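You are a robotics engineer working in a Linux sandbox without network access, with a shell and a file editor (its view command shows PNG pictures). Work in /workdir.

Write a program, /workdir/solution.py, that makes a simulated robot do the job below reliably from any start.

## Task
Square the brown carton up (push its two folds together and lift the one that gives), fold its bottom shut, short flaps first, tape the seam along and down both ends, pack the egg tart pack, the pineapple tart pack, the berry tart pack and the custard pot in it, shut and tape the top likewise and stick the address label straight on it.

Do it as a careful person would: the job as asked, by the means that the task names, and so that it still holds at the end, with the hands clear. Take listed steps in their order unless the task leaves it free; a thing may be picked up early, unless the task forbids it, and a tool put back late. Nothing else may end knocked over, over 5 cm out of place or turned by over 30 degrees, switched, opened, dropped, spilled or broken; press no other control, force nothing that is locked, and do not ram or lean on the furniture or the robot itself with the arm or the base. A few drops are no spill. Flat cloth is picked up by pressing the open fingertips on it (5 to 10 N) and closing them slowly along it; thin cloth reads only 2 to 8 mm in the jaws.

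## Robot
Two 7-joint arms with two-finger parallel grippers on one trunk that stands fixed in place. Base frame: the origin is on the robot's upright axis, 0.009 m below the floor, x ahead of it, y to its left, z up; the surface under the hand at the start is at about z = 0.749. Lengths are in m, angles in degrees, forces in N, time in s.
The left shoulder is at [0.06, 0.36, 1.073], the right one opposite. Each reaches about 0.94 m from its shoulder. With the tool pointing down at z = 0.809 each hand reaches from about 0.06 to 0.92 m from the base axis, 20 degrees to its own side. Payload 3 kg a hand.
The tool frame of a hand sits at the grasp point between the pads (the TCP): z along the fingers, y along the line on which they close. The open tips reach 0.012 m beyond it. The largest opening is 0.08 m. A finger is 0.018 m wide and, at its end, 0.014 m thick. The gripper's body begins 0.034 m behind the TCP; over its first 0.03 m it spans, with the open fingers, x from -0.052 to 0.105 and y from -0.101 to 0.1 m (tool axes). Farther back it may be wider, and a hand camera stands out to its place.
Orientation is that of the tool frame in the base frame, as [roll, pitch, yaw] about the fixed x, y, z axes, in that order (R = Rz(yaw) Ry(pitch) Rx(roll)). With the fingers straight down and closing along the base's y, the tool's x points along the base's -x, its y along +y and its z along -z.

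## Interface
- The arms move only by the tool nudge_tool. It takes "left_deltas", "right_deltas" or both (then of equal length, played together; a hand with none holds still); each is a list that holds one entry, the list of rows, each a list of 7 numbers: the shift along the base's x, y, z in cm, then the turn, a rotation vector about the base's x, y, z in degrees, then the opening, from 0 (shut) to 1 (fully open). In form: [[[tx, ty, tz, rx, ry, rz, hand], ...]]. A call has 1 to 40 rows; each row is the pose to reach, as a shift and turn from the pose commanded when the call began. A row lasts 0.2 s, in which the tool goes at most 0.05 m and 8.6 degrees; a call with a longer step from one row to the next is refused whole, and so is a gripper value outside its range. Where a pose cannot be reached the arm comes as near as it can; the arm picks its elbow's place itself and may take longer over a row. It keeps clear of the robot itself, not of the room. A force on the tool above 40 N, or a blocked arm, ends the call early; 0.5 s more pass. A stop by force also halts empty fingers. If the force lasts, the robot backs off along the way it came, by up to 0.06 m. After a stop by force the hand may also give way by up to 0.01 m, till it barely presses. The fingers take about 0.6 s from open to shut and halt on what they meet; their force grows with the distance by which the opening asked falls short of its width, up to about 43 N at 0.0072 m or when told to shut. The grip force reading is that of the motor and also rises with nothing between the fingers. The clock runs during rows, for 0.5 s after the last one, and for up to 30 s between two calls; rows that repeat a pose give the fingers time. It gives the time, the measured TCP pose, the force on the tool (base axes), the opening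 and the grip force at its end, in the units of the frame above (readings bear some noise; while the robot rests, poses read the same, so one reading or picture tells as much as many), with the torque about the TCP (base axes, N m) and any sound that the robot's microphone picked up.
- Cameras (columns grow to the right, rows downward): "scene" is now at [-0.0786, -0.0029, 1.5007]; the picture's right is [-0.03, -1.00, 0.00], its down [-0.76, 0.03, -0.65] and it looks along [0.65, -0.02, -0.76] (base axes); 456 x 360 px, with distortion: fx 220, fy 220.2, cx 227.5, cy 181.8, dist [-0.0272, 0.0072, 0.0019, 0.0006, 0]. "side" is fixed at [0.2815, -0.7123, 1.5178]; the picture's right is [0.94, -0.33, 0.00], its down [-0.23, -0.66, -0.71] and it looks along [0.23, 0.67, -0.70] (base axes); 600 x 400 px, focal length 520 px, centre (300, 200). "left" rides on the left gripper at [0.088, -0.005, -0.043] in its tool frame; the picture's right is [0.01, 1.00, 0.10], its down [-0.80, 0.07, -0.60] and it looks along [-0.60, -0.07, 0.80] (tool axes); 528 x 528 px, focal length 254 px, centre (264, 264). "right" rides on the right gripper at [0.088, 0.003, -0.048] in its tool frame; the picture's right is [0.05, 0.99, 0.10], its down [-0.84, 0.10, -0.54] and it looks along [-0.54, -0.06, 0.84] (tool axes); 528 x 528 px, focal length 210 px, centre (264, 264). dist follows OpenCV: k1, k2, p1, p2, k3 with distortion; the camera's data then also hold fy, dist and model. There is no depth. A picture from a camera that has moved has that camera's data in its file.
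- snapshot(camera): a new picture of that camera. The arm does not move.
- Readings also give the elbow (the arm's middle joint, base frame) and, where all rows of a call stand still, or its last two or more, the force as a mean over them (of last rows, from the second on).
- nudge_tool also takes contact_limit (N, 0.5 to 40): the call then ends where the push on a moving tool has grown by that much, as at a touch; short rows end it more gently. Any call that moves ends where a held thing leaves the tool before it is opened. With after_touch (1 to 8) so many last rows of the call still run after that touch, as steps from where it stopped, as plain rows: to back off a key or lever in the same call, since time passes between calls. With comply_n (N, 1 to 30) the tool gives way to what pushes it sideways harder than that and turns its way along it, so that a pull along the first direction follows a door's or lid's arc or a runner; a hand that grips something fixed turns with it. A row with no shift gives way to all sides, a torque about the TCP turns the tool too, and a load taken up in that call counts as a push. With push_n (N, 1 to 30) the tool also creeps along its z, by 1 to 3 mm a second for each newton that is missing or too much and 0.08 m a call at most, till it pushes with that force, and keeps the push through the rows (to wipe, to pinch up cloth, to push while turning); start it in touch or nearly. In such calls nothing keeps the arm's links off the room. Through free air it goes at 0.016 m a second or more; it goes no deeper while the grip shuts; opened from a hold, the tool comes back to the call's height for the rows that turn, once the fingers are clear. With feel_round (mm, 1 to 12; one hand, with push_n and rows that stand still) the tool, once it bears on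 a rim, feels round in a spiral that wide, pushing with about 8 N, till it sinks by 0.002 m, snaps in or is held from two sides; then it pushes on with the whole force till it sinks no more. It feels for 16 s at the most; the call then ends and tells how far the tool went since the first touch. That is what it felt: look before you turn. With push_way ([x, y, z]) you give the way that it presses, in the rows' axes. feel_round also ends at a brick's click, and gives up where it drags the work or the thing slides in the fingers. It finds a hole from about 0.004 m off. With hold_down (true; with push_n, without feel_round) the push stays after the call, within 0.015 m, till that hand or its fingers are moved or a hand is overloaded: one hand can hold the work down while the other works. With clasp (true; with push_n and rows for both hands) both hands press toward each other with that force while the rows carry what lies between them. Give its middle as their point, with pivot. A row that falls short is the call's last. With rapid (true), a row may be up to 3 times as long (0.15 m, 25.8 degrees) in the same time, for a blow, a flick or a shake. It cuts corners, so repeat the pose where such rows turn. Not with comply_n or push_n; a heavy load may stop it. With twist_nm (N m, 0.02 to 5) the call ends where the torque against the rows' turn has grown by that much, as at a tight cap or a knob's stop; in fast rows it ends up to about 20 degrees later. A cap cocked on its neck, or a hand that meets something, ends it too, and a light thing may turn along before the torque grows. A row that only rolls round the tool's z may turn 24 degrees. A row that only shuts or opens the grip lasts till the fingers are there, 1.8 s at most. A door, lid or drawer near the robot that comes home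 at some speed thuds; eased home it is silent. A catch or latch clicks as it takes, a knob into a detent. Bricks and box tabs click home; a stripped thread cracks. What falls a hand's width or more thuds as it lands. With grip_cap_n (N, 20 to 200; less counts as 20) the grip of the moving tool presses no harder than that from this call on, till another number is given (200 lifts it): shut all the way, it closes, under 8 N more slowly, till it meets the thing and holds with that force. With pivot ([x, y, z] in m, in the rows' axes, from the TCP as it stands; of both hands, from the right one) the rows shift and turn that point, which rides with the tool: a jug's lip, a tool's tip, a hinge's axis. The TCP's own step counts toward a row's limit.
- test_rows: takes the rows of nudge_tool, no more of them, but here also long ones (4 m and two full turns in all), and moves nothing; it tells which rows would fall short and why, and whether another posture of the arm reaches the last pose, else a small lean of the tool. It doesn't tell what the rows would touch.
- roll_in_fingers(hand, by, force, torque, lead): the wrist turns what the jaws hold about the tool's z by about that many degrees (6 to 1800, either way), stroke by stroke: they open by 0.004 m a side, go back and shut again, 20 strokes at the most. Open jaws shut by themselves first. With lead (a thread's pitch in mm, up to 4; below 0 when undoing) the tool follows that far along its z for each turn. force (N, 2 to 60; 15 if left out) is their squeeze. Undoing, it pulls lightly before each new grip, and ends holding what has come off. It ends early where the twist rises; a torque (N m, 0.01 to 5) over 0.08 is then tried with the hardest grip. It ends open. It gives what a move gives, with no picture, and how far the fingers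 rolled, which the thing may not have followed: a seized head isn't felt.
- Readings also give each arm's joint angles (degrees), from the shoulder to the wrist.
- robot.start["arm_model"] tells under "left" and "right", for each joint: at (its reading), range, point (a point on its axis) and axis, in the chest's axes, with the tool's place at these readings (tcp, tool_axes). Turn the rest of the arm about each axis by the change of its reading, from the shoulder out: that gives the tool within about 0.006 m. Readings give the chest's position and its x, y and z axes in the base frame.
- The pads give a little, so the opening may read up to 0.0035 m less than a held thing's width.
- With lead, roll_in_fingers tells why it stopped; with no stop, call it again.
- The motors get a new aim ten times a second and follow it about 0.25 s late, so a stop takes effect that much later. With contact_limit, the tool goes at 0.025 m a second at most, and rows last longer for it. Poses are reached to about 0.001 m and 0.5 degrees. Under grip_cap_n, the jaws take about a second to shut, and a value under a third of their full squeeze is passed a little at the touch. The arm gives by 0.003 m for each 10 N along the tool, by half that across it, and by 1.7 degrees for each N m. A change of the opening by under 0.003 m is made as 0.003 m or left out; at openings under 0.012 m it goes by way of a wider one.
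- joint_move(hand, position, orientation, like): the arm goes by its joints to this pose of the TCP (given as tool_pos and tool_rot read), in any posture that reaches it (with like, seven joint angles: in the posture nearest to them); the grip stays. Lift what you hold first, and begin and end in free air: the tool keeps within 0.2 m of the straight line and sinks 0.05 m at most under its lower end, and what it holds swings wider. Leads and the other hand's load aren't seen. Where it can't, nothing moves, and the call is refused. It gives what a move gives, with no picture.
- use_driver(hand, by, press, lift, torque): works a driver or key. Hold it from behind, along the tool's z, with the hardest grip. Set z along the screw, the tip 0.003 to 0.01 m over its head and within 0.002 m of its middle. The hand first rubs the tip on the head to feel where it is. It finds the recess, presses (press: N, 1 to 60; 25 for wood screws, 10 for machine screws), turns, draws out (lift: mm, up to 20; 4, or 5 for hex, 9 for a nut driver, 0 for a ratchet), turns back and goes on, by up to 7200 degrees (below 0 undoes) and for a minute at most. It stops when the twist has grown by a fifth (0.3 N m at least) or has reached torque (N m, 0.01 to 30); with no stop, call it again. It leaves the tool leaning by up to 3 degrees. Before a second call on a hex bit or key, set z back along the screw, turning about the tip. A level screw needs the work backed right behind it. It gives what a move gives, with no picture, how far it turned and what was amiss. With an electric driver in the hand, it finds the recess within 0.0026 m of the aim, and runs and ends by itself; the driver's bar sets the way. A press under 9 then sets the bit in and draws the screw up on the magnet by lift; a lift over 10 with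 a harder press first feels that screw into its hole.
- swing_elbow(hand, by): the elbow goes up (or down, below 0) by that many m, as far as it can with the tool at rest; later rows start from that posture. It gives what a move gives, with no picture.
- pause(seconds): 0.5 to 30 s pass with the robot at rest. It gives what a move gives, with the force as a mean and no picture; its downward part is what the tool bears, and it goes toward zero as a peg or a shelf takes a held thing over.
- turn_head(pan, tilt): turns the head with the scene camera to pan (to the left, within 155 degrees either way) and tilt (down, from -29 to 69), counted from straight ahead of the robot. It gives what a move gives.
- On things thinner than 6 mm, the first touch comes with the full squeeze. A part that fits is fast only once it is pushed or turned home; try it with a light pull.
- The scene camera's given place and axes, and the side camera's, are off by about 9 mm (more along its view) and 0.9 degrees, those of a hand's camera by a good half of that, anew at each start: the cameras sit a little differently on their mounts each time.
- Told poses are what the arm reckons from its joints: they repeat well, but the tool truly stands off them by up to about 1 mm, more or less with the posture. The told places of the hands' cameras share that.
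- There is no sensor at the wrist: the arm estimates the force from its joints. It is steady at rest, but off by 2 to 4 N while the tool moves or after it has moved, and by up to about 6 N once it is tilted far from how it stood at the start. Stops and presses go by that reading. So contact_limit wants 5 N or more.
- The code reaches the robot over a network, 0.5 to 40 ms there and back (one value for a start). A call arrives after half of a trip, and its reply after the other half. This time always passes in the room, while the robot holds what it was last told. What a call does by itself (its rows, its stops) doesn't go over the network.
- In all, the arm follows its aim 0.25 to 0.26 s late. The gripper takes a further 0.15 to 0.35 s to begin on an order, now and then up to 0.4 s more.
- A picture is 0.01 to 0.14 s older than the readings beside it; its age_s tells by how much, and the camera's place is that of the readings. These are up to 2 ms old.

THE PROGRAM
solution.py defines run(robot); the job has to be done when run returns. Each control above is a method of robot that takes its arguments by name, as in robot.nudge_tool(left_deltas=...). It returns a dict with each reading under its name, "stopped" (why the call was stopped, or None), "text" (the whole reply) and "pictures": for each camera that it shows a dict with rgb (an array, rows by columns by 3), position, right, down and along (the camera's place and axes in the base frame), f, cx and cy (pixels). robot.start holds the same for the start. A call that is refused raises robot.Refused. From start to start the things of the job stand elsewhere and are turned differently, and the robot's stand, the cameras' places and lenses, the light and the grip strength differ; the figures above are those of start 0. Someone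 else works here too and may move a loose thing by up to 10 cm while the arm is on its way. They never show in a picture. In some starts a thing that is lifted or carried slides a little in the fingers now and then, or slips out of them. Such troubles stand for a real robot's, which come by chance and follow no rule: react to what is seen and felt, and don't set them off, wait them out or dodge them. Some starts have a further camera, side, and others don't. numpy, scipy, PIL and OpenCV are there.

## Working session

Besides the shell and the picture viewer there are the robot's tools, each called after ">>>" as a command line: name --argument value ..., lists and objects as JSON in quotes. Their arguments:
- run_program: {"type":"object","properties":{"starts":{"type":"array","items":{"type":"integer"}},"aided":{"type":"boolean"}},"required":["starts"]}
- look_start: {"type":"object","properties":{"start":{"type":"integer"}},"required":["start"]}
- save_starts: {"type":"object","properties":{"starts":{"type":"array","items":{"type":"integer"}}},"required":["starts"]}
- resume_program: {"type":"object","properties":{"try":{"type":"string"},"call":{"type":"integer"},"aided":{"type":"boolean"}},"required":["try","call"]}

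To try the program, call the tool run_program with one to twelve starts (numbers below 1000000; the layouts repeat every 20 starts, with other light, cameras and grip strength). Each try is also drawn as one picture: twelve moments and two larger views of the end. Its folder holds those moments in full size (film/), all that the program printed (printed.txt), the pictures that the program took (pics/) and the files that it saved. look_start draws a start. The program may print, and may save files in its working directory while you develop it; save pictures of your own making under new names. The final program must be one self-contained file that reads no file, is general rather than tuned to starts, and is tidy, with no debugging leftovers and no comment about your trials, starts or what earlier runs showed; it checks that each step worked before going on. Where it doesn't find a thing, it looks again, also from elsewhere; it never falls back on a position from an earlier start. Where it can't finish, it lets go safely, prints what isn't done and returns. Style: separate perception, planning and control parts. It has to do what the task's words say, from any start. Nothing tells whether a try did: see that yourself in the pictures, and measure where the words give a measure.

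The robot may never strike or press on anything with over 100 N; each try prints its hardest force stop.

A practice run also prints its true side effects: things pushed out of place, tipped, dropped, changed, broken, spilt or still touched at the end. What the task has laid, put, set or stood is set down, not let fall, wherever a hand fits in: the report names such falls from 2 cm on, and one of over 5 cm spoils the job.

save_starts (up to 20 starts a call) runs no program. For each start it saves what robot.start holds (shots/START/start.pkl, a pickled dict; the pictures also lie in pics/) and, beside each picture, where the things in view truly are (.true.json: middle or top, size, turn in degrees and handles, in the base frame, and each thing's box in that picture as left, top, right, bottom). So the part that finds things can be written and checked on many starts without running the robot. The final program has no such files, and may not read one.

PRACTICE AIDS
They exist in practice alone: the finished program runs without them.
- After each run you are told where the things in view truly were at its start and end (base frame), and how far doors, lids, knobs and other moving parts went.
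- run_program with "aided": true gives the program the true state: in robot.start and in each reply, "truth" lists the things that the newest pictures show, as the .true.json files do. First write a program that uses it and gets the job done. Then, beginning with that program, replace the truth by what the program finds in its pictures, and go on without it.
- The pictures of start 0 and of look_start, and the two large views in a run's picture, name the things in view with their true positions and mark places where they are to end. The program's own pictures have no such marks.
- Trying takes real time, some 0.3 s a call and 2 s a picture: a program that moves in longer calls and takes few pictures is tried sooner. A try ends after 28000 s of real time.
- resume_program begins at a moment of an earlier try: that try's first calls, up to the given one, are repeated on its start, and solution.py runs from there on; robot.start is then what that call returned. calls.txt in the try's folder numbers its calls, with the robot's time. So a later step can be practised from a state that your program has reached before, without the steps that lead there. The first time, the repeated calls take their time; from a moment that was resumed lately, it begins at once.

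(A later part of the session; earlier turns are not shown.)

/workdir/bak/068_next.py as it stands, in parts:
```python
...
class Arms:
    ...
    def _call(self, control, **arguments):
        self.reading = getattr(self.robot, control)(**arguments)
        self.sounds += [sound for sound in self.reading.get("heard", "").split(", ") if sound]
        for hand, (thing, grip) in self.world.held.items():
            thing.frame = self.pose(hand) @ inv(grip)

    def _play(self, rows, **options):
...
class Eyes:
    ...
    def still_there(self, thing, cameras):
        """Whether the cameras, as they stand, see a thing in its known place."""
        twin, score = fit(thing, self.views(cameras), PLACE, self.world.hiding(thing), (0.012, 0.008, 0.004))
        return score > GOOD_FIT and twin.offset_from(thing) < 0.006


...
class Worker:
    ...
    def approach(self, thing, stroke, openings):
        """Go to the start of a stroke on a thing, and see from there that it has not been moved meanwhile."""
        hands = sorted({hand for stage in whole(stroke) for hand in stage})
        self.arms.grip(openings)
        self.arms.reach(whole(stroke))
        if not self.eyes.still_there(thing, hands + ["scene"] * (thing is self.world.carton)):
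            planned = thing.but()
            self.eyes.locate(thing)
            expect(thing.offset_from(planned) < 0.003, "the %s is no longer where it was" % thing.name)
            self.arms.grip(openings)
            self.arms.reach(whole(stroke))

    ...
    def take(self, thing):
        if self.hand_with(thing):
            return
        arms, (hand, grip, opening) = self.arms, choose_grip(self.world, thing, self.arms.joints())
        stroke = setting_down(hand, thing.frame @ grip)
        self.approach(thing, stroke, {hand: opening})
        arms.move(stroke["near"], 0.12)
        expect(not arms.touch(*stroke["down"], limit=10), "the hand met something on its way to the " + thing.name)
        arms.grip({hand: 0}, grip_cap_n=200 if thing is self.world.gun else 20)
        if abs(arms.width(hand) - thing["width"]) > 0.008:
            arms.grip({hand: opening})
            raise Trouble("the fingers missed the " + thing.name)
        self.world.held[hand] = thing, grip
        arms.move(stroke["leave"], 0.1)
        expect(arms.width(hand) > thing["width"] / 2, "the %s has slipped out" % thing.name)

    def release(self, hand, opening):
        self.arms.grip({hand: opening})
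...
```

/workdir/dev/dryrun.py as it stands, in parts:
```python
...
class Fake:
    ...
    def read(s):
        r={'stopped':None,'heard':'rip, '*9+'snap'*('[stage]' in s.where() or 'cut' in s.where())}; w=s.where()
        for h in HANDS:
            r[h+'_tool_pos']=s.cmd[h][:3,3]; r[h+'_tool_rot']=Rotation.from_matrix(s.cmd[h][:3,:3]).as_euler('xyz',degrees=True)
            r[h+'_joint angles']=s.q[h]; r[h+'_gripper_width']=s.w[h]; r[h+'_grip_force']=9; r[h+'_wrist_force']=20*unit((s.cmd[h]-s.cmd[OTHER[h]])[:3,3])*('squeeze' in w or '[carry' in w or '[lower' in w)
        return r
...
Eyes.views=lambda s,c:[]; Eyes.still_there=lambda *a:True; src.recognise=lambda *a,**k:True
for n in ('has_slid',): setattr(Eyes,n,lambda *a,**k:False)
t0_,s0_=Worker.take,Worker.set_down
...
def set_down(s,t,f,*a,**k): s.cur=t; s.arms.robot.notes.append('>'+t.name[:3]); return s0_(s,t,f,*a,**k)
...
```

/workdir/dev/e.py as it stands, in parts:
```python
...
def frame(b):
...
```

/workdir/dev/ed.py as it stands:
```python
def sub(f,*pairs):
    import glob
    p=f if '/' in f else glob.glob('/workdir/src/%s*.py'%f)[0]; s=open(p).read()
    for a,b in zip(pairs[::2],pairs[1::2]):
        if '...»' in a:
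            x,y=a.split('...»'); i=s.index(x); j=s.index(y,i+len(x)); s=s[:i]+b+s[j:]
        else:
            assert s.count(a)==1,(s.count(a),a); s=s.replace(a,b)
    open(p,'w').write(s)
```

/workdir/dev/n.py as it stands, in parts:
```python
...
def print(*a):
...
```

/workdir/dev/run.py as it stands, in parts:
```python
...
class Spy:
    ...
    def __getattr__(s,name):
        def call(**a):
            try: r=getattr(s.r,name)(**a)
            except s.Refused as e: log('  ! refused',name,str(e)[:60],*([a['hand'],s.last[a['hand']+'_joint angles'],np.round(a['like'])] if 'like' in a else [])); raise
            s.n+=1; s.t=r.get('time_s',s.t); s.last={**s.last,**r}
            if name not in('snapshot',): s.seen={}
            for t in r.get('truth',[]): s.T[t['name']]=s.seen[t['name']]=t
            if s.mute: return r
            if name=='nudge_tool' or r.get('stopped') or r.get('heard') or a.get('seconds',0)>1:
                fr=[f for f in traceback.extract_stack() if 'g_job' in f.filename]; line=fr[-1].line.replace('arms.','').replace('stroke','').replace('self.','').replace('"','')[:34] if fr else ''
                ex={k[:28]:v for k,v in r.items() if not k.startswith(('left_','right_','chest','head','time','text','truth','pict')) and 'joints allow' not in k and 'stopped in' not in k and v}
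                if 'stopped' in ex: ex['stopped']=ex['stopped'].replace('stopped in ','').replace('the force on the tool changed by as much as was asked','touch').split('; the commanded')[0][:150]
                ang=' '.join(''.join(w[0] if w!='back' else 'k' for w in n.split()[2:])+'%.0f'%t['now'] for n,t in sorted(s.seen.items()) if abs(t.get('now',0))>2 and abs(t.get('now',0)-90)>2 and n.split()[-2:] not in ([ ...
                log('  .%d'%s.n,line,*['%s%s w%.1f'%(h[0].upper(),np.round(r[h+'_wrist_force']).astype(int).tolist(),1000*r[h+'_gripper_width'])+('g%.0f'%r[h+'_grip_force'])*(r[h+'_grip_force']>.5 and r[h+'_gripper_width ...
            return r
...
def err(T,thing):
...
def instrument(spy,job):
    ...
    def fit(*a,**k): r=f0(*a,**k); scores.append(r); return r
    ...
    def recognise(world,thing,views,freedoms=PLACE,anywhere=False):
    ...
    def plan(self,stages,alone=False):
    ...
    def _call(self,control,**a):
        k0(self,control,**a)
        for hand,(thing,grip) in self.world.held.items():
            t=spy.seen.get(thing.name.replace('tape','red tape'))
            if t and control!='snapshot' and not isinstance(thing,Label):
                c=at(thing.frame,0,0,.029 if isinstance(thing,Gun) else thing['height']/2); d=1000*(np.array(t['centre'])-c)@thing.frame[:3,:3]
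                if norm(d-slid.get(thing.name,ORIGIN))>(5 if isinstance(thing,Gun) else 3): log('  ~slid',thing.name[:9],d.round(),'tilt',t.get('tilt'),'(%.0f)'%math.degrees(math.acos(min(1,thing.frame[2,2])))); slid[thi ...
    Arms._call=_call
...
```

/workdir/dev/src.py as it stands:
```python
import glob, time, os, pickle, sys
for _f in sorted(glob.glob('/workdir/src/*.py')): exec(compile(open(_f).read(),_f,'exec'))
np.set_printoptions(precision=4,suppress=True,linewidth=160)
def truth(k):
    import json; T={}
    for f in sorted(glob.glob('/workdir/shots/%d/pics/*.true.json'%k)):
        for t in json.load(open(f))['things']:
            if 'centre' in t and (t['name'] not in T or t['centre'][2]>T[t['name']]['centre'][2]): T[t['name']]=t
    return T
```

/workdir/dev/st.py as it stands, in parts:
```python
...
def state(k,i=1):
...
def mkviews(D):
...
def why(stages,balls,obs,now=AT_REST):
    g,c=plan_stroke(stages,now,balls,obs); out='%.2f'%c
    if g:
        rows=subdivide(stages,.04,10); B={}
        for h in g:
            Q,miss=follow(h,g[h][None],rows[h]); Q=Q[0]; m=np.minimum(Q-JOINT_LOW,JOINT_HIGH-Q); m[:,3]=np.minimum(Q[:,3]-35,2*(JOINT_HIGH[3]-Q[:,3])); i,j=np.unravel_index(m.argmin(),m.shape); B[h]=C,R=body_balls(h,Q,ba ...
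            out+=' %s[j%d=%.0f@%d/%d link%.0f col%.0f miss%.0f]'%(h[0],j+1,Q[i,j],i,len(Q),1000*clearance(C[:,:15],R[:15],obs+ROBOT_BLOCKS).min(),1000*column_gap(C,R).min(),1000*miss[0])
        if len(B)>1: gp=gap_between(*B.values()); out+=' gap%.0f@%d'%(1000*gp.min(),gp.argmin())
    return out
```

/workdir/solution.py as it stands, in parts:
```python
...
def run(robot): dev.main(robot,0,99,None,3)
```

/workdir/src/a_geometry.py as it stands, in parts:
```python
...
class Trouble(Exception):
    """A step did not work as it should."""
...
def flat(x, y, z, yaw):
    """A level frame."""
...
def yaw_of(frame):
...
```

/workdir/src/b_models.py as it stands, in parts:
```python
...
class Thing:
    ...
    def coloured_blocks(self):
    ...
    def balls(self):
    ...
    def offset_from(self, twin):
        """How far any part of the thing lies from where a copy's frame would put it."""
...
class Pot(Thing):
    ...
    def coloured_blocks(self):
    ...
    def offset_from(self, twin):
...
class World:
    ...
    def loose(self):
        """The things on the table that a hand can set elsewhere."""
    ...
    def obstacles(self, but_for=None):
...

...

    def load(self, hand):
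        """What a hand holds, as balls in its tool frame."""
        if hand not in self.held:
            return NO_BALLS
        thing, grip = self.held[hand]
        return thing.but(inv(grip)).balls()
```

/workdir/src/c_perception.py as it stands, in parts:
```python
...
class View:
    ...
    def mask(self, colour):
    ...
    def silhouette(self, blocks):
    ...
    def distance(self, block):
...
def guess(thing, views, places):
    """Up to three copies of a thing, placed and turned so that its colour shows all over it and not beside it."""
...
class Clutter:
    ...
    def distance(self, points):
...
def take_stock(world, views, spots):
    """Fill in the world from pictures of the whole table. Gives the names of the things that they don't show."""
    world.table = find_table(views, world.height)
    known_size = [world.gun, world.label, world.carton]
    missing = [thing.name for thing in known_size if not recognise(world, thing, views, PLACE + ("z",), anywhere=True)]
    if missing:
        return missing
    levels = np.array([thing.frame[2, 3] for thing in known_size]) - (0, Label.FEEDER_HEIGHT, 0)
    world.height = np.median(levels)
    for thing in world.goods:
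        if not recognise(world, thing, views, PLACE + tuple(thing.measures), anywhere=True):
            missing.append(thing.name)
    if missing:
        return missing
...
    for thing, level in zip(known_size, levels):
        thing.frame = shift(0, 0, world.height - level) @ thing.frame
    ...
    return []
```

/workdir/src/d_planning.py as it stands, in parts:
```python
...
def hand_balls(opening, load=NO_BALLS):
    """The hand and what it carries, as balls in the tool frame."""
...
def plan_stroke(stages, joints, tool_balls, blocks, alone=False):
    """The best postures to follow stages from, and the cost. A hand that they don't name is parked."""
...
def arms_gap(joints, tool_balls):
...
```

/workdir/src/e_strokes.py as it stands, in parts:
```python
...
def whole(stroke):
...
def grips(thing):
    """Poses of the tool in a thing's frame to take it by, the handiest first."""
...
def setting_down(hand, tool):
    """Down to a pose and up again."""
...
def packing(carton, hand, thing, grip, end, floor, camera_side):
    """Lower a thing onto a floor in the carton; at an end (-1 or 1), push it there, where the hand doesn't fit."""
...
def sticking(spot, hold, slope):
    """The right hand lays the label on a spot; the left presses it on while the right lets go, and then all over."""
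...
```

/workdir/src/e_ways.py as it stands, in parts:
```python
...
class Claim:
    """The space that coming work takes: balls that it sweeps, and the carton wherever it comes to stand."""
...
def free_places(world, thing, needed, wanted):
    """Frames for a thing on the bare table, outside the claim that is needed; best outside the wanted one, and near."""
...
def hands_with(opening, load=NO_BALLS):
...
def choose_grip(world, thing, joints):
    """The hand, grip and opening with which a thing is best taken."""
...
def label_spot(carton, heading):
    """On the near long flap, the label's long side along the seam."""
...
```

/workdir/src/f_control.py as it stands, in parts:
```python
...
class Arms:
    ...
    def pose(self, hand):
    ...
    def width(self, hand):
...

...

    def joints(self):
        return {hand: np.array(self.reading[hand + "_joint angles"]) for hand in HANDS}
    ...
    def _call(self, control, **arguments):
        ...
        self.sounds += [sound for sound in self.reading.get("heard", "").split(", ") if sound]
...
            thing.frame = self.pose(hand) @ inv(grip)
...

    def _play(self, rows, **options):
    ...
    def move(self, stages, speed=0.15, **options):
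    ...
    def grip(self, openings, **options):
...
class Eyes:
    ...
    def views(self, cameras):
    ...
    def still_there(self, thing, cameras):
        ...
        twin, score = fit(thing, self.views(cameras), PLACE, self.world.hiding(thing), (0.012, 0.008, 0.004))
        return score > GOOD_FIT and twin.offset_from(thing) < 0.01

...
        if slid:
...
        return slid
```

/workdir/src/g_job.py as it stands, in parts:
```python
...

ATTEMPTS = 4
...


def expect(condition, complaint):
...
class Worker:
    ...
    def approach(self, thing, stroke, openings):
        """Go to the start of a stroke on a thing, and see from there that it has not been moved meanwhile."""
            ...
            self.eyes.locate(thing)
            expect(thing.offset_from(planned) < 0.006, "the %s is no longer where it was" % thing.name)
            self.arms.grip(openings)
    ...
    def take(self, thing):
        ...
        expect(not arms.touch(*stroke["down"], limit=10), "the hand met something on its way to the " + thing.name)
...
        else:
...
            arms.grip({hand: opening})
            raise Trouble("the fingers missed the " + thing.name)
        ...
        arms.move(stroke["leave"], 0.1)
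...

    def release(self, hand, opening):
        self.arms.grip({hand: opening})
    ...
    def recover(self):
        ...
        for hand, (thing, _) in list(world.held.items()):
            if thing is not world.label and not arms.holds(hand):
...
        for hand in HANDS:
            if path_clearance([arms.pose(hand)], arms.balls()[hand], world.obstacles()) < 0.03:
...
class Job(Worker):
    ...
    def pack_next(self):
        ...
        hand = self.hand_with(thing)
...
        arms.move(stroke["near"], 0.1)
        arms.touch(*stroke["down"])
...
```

```bash
cd /workdir/dev && python3 - <<'E'
from ed import sub
sub('b','''    def load(self, hand):''','''    def lose(self, hand):
        """What a hand held has left it, and should lie about under it."""
        thing, _ = self.held.pop(hand)
        thing.frame = flat(*thing.frame[:2, 3], self.height, yaw_of(thing.frame))

    def load(self, hand):''')
sub('f','''    def joints(self):''','''    def holds(self, hand):
        """Whether something thicker than a sheet is pressed between the fingers."""
        return self.width(hand) > 0.012 and self.reading[hand + "_grip_force"] > 2

    def joints(self):''',
'''        for hand, (thing, grip) in self.world.held.items():
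            thing.frame = self.pose(hand) @ inv(grip)
''','''        for hand, (thing, grip) in list(self.world.held.items()):
            thing.frame = self.pose(hand) @ inv(grip)
            if hand + " hand): the held thing left" in (self.reading["stopped"] or ""):
                self.world.lose(hand)
''',
'''twin.offset_from(thing) < 0.006
''','''twin.offset_from(thing) < 0.01

    def has_slid(self, hand):
        """Whether a held pack or pot has slid in the fingers; the hold on it is then brought up to date."""
        thing, _ = self.world.held[hand]
        squeezed = thing.but(width=self.arms.width(hand) + 0.001) if isinstance(thing, Pack) else thing
        twin, score = fit(squeezed, self.views([hand]), ("x", "y", "z", "roll", "pitch"))
        slid = score > GOOD_FIT and twin.offset_from(thing) > 0.007
        if slid:
            self.world.held[hand] = thing, inv(twin.frame) @ self.arms.pose(hand)
        return slid
''')
sub('g','''        arms.grip({hand: 0}, grip_cap_n=200 if...»            arms.grip({hand: opening})
            raise''','''        if thing is self.world.gun:
            arms.grip({hand: 0}, grip_cap_n=200)
        else:
            arms.grip({hand: thing["width"] - SQUEEZE}, grip_cap_n=20)
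        if not arms.holds(hand) or arms.width(hand) > thing["width"] + 0.004:
''',
'''        expect(arms.width(hand) > thing["width"] / 2, "the %s has slipped out" % thing.name)

    def release''','''        expect(arms.holds(hand), "the %s has slipped out" % thing.name)

    def release''',
'ATTEMPTS = 4\n','ATTEMPTS = 4\nSQUEEZE = 0.0025    # the goods are soft: the fingers shut on them only by this much\n',
'thing.offset_from(planned) < 0.003','thing.offset_from(planned) < 0.006',
'''and arms.width(hand) < thing["width"] / 2:...»        for hand in HANDS:''','''and not arms.holds(hand):
                world.lose(hand)
''',
'''        stroke = min((packing(world.carton, hand...»        arms.move(stroke["near"], 0.1)''',
'''        side = min((1, -1), key=lambda option: arms.plan(whole(packing(world.carton, hand, *world.held[hand], end, floor, option)))[1])
        self.approach(world.carton, packing(world.carton, hand, *world.held[hand], end, floor, side), {})
        expect(arms.holds(hand), "the %s has slipped out" % thing.name)
        if self.eyes.has_slid(hand):
            self.set_down(thing, free_places(world, thing, self.work_space, Claim()))
            raise Trouble("the %s has slid in the fingers" % thing.name)
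        stroke = packing(world.carton, hand, *world.held[hand], end, floor, side)
''')
sub('c','''    if missing:
        return missing
    for thing, level in zip''','''    if missing:
        return missing
    packs = world.goods[:3]
    common_size = {measure: np.median([pack[measure] for pack in packs]) for measure in packs[0].measures}
    for pack in packs:
        pack.measures = common_size
        recognise(world, pack, views)
    for thing, level in zip''')
sub('/workdir/dev/run.py',"'%s%s w%.1f'%(h[0].upper(),np.round(r[h+'_wrist_force']).astype(int).tolist(),1000*r[h+'_gripper_width'])","'%s%s w%.1f'%(h[0].upper(),np.round(r[h+'_wrist_force']).astype(int).tolist(),1000*r[h+'_gripper_width'])+('g%.0f'%r[h+'_grip_force'])*(r[h+'_grip_force']>.5 and r[h+'_gripper_width']>.012)","(8 if isinstance","(5 if isinstance")
sub('/workdir/dev/dryrun.py',"('check_hold',): setattr(Eyes,n,lambda *a,**k:True)","('has_slid',): setattr(Eyes,n,lambda *a,**k:False)","r[h+'_gripper_width']=s.w[h];","r[h+'_gripper_width']=s.w[h]; r[h+'_grip_force']=9;")
E
cat > lk.py <<'E'
"""lk.py pkl [anywhere] : redo a look, draw it to v/a.png"""
from st import *
def draw(V,things,colour,scale=.6):
    ims=[]
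    for v in V:
        im=v.rgb.copy(); m=v.mask(colour); im[m&~ndimage.binary_erosion(m)]=(0,255,255); im[v.covered]//=2
        for t,c in zip(things,((255,255,0),(255,0,255),(0,0,255))):
            s=v.silhouette(t.coloured_blocks()); im[s&~ndimage.binary_erosion(s)]=c
        ims.append(cv2.resize(im,None,fx=528*scale/im.shape[0],fy=528*scale/im.shape[0],interpolation=cv2.INTER_AREA)[:int(528*scale)])
    cv2.imwrite('/workdir/v/a.png',np.hstack(ims)[...,::-1])
def load(f):
    D=pickle.load(open('/workdir/runs/'+f+'.pkl','rb')); W=state(f.split('/')[0],1).world if os.path.exists('/workdir/runs/%s/state_01.pkl'%f.split('/')[0]) else state(f.split('/')[0].split('start')[1]).world; W.hiding=lambda t:D['others']; return D,W,mkviews(D)
if __name__=='__main__':
    from run import err
    for f in sys.argv[1:]:
        D,W,V=load(f); t=D['thing']; tw,s=fit(t,V,D['free'],D['others']); out=[f,'%.2f'%s,err(D['T'],tw)]
        for g in guess(t,V,TABLE_GRID[W.table.distance(TABLE_GRID+.5*Z)<.03]+W.height*Z):
            t2,s2=fit(g,V,D['free'],D['others']); out+=['| guess',err(D['T'],g)[4:],'-> %.2f'%s2,err(D['T'],t2)[4:]]
            if s2>s: tw,s=t2,s2
        print(*out)
    draw(V,[t,tw],t.colour,.75)
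E
python3 lk.py 062_start13/$(ls ../runs/062_start13 | grep look_024 | head -1 | cut -d. -f1) 069_start25/look_0078
```

```text
062_start13/look_0240 0.25 err -24.2,7.6,6.0 | guess 0.1,-3.2,-1.7 -> 0.44 4.2,-1.8,-1.9 | guess 37.2,17.4,13.3 -> 0.41 12.3,2.6,0.0 | guess 81.2,25.6,13.3 -> 0.28 58.8,-7.4,-5.3
069_start25/look_0078 0.45 err 5.6,29.9,-50.0 | guess 2.3,-5.5,-2.5 -> 0.87 -0.0,-0.1,-2.6 | guess 57.6,17.9,-137.5 -> 0.52 57.3,40.3,-137.6 | guess 69.3,-9.7,147.5 -> 0.62 70.8,-9.1,137.9
```

View /workdir/v/a.png

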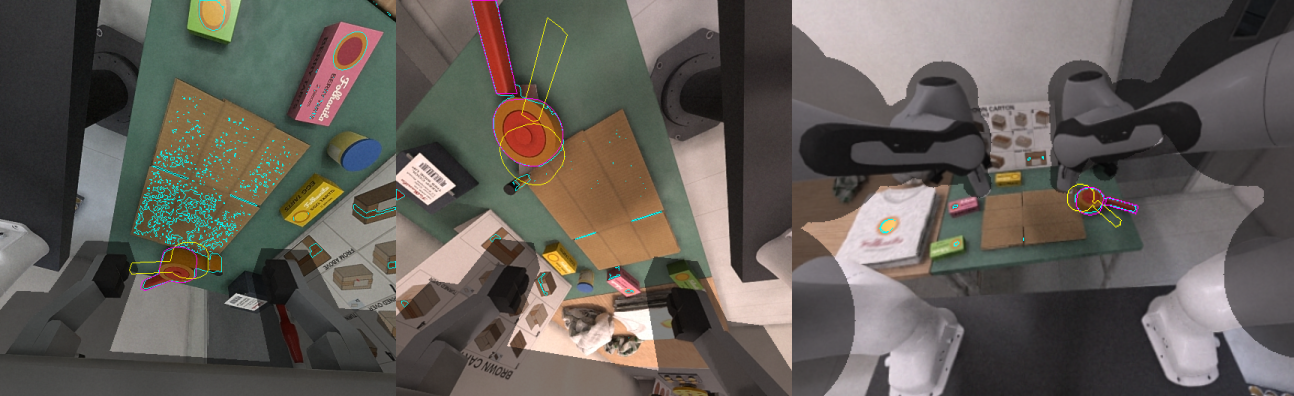

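```bash
cd /workdir/dev && python3 lk.py 062_start13/look_0240 >/dev/null; python3 -c "
from lk import *
D,W,V=load('062_start13/look_0240'); print(D['T']['red tape gun'], D['thing'].frame.round(3), W.height)"; (./dr 20 21 22 24 25 23 > /tmp/dr.txt 2>&1; cat /tmp/dr.txt)
```

```text
{'name': 'red tape gun', 'centre': [0.699, -0.467, 0.778], 'size': [0.307, 0.125, 0.058], 'yaw': 16.0, 'tilt': 34, 'foot_top_z': [0.687, 0.868], 'handles': [[0.614, -0.507, 0.765]]} [[ 0.969 -0.247  0.     0.651]
 [ 0.247  0.969  0.    -0.481]
 [ 0.     0.     1.     0.732]
 [ 0.     0.     0.     1.   ]] 0.7323938384565133
069_start21 W[0. 0.] L[ 0. 10.]-64 |1 >tap |7 >tap |18 >tap |21 >tap t689 (26s)
069_start20 W[-15.  -0.] L[ 0. 10.]-74 |1 >egg >tap |2 >pin |7 >tap |18 >tap |21 >tap t736 (46s)
069_start22 W[0. 0.] L[ 0. 30.]-64 |1 >tap |2 >cus |7 >tap |18 >tap |21 >tap t691 (24s)
069_start25 W[-15.  -0.] L[ 0. 10.]-74 |1 >egg >tap |3 >tap r-fixed2-2@carry:move([lower], 0.04) r-fixed2-3@carry:move([leave], 0.08) |7 >tap |12 TROUBLE no free way for the arm <pack_next take take approach reach travel> t408 (31s)
069_start24 W[0. 0.] L[ 0. 30.]-74 |1 >tap |2 r-car-2@take:move([leave], 0.1) >ber |3 >tap |7 >tap |8 >tap |18 >tap |21 >tap t777 (54s)
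069_start23 W[0. 0.] L[ 0. 30.]-64 |1 >cus |3 >tap |7 >tap |18 >tap |21 >tap t698 (24s)
```

View /workdir/v/a.png

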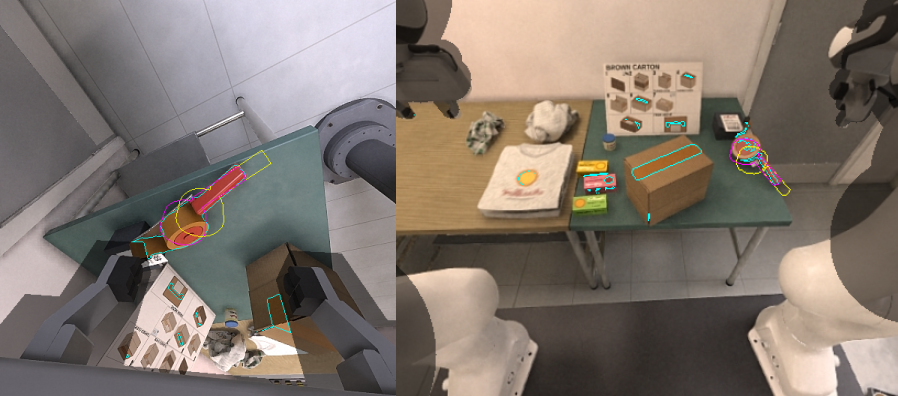

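```bash
cd /workdir/dev && python3 -c "
from st import *
j=state('d25'); W=j.world; A=j.arms; t=W.goods[1]
h,g,o=choose_grip(W,t,A.joints()); st=whole(setting_down(h,t.frame@g)); print(h,why(st,A.balls(),W.obstacles(),A.joints()),A.plan(st),A.plan(st,True))
G={**AT_REST,**A.plan(st)[0]}; print(arms_gap(G,A.balls()))
for hh in HANDS:
  for g in grips(t)[:6]: print(hh,(t.frame@g)[:2,0].round(1),round(A.plan(whole(setting_down(hh,t.frame@g)),True)[1],2),end='; ')
"
```

```text
right 0.13 r[j4=57@3/7 link81 col57 miss0] ({'right': array([ 70.1343,  56.7039,  -0.4078,  59.9783,   0.3815,  63.319 , -34.7   ])}, np.float64(0.12924520271013748)) ({'right': array([ 70.1343,  56.7039,  -0.4078,  59.9783,   0.3815,  63.319 , -34.7   ])}, np.float64(0.12924167949007248))
0.05580624027500754
left [ 0.2 -1. ] 0.86; left [-0.2  1. ] 1.19; left [ 0.2 -1. ] 0.99; left [-0.2  1. ] 0.98; left [ 0.2 -1. ] 1.07; left [-0.2  1. ] 0.92; right [ 0.2 -1. ] inf; right [-0.2  1. ] 0.34; right [ 0.2 -1. ] 0.13; right [-0.2  1. ] 0.45; right [ 0.2 -1. ] 0.1; right [-0.2  1. ] 0.91; 
```

```bash
cd /workdir/dev && python3 - <<'E'
from ed import sub
sub('d','PARKED = np.array([-8, -38,','PARKED = np.array([-35, -38,')
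sub('f','''            if recognise(self.world, thing, views, freedoms) or recognise(self.world, thing, views, freedoms, anywhere=True):
                return views
''','''            searches = [(freedoms, False), (freedoms, True)] + [(freedoms + TILT, True)] * (twist and thing in self.world.loose())
            if any(recognise(self.world, thing, views, *search) for search in searches):
                return views
''','("x", "y", "z", "roll", "pitch"))','("x", "y") + TILT)')
sub('c','PLACE = ("x", "y", "yaw")','PLACE, TILT = ("x", "y", "yaw"), ("z", "roll", "pitch")')
E
./dr 25 24 6 9 13 16; cd ..; dev/go 0 99 "" 3
```

```text
069_start25 W[0. 0.] L[ 0. 10.]-74 |1 >egg >tap |3 >tap r-fixed2-3@carry:move([lower], 0.04) r-fixed2-3@carry:move([leave], 0.08) |7 >tap |9 >tap |18 >tap |21 >tap t785 (37s)
069_start24 W[0. 0.] L[ 0. 30.]-74 |1 >tap |2 r-car-2@take:move([leave], 0.1) >ber |3 >tap |7 >tap |8 >tap |18 >tap |21 >tap t787 (55s)
061_start6 W[-15.  -0.] L[ 0. 30.]-64 |1 >egg >cus >tap |2 >pin >ber |7 >tap |18 >tap |20 >tap |21 >tap t797 (33s)
061_start9 W[0. 0.] L[ 0. 10.]-64 |1 >tap |2 >egg >cus |7 >tap |18 >tap |20 >tap |21 >tap t770 (31s)
062_start16 W[0. 0.] L[-30.  50.]-64 |1 >cus >tap |2 TROUBLE no hand can get at the berry tart pack <<lambda> centre carry begin make_room take take choose_grip> t85 (10s)
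062_start13 W[0. 0.] L[ 0. 30.]-64 |1 >tap |2 >ber |7 >tap |18 >tap |20 >tap TROUBLE the work is out of the arms' reach <label begin approach reach> t684 (26s)
```

```bash
cd /workdir/dev && sed -i 's/C\[:,:15\],R\[:15\]/C[:,:12],R[:12]/' st.py && python3 -c "
from st import *
j=state('d13'); W=j.world; A=j.arms; print(j.label_hold, W.carton.frame[:2,3], yaw_of(W.carton.frame), W.gun.frame[:2,3])
for hold in ((90,-1),(90,1),(-90,-1),(-90,1),(75,-1),(60,-1)):
  for slope in (10,18):
    st=whole(sticking(label_spot(W.carton,hold[0]),hold,slope))
    print(hold,slope,why(st,hands_with(.03),W.obstacles()),'|',why(st,hands_with(.03),W.fixed)[:4])
"
```

```text
(75, -1) [ 0.56 -0.05] -22.0 [ 0.59 -0.46]
(90, -1) 10 0.20 l[j2=39@31/36 link155 col285 miss0] r[j4=155@12/36 link160 col74 miss0] gap30@27 | 0.20
(90, -1) 18 0.23 l[j2=39@31/36 link155 col285 miss0] r[j4=155@12/36 link165 col75 miss0] gap27@27 | 0.23
(90, 1) 10 0.25 l[j2=39@31/36 link155 col285 miss0] r[j7=94@12/36 link171 col81 miss0] gap30@27 | 0.25
(90, 1) 18 0.27 l[j2=39@31/36 link155 col285 miss0] r[j7=93@35/36 link175 col89 miss0] gap27@27 | 0.27
(-90, -1) 10 0.20 l[j2=39@26/36 link156 col285 miss0] r[j5=117@2/36 link155 col134 miss0] gap30@27 | 0.20
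(-90, -1) 18 0.23 l[j2=39@26/36 link156 col285 miss0] r[j5=111@2/36 link159 col133 miss0] gap27@27 | 0.23
(-90, 1) 10 0.54 l[j2=39@26/36 link156 col285 miss0] r[j7=108@12/36 link162 col136 miss0] gap30@27 | 0.54
(-90, 1) 18 0.53 l[j2=39@26/36 link156 col285 miss0] r[j6=-20@14/36 link41 col252 miss0] gap27@27 | 0.53
(75, -1) 10 0.25 l[j2=39@31/36 link155 col285 miss0] r[j5=145@0/36 link154 col67 miss0] gap31@8 | 0.25
(75, -1) 18 0.27 l[j2=39@31/36 link155 col285 miss0] r[j5=145@1/36 link154 col74 miss0] gap27@8 | 0.27
(60, -1) 10 inf | inf
(60, -1) 18 inf | inf
```

```bash
cd /workdir/dev && python3 - <<'E'
from ed import sub
sub('b','''    def load(self, hand):...»        return thing.but(inv''','''    def load(self, hand, but_for=None):
        """What a hand holds, as balls in its tool frame."""
        thing, grip = self.held.get(hand, (but_for, None))
        if thing is but_for:
            return NO_BALLS
''')
sub('f','''    def balls(self):
        return {hand: hand_balls(self.width(hand), self.world.load(hand)) for hand in HANDS}''','''    def balls(self, but_for=None):
        return {hand: hand_balls(self.width(hand), self.world.load(hand, but_for)) for hand in HANDS}''',
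'''plan_stroke(stages, self.joints(), self.balls(), self''','''plan_stroke(stages, self.joints(), self.balls(but_for=self.world.label), self''')
E
cd ..; dev/go 0 99 "" 3
```

```text
(no output)
```

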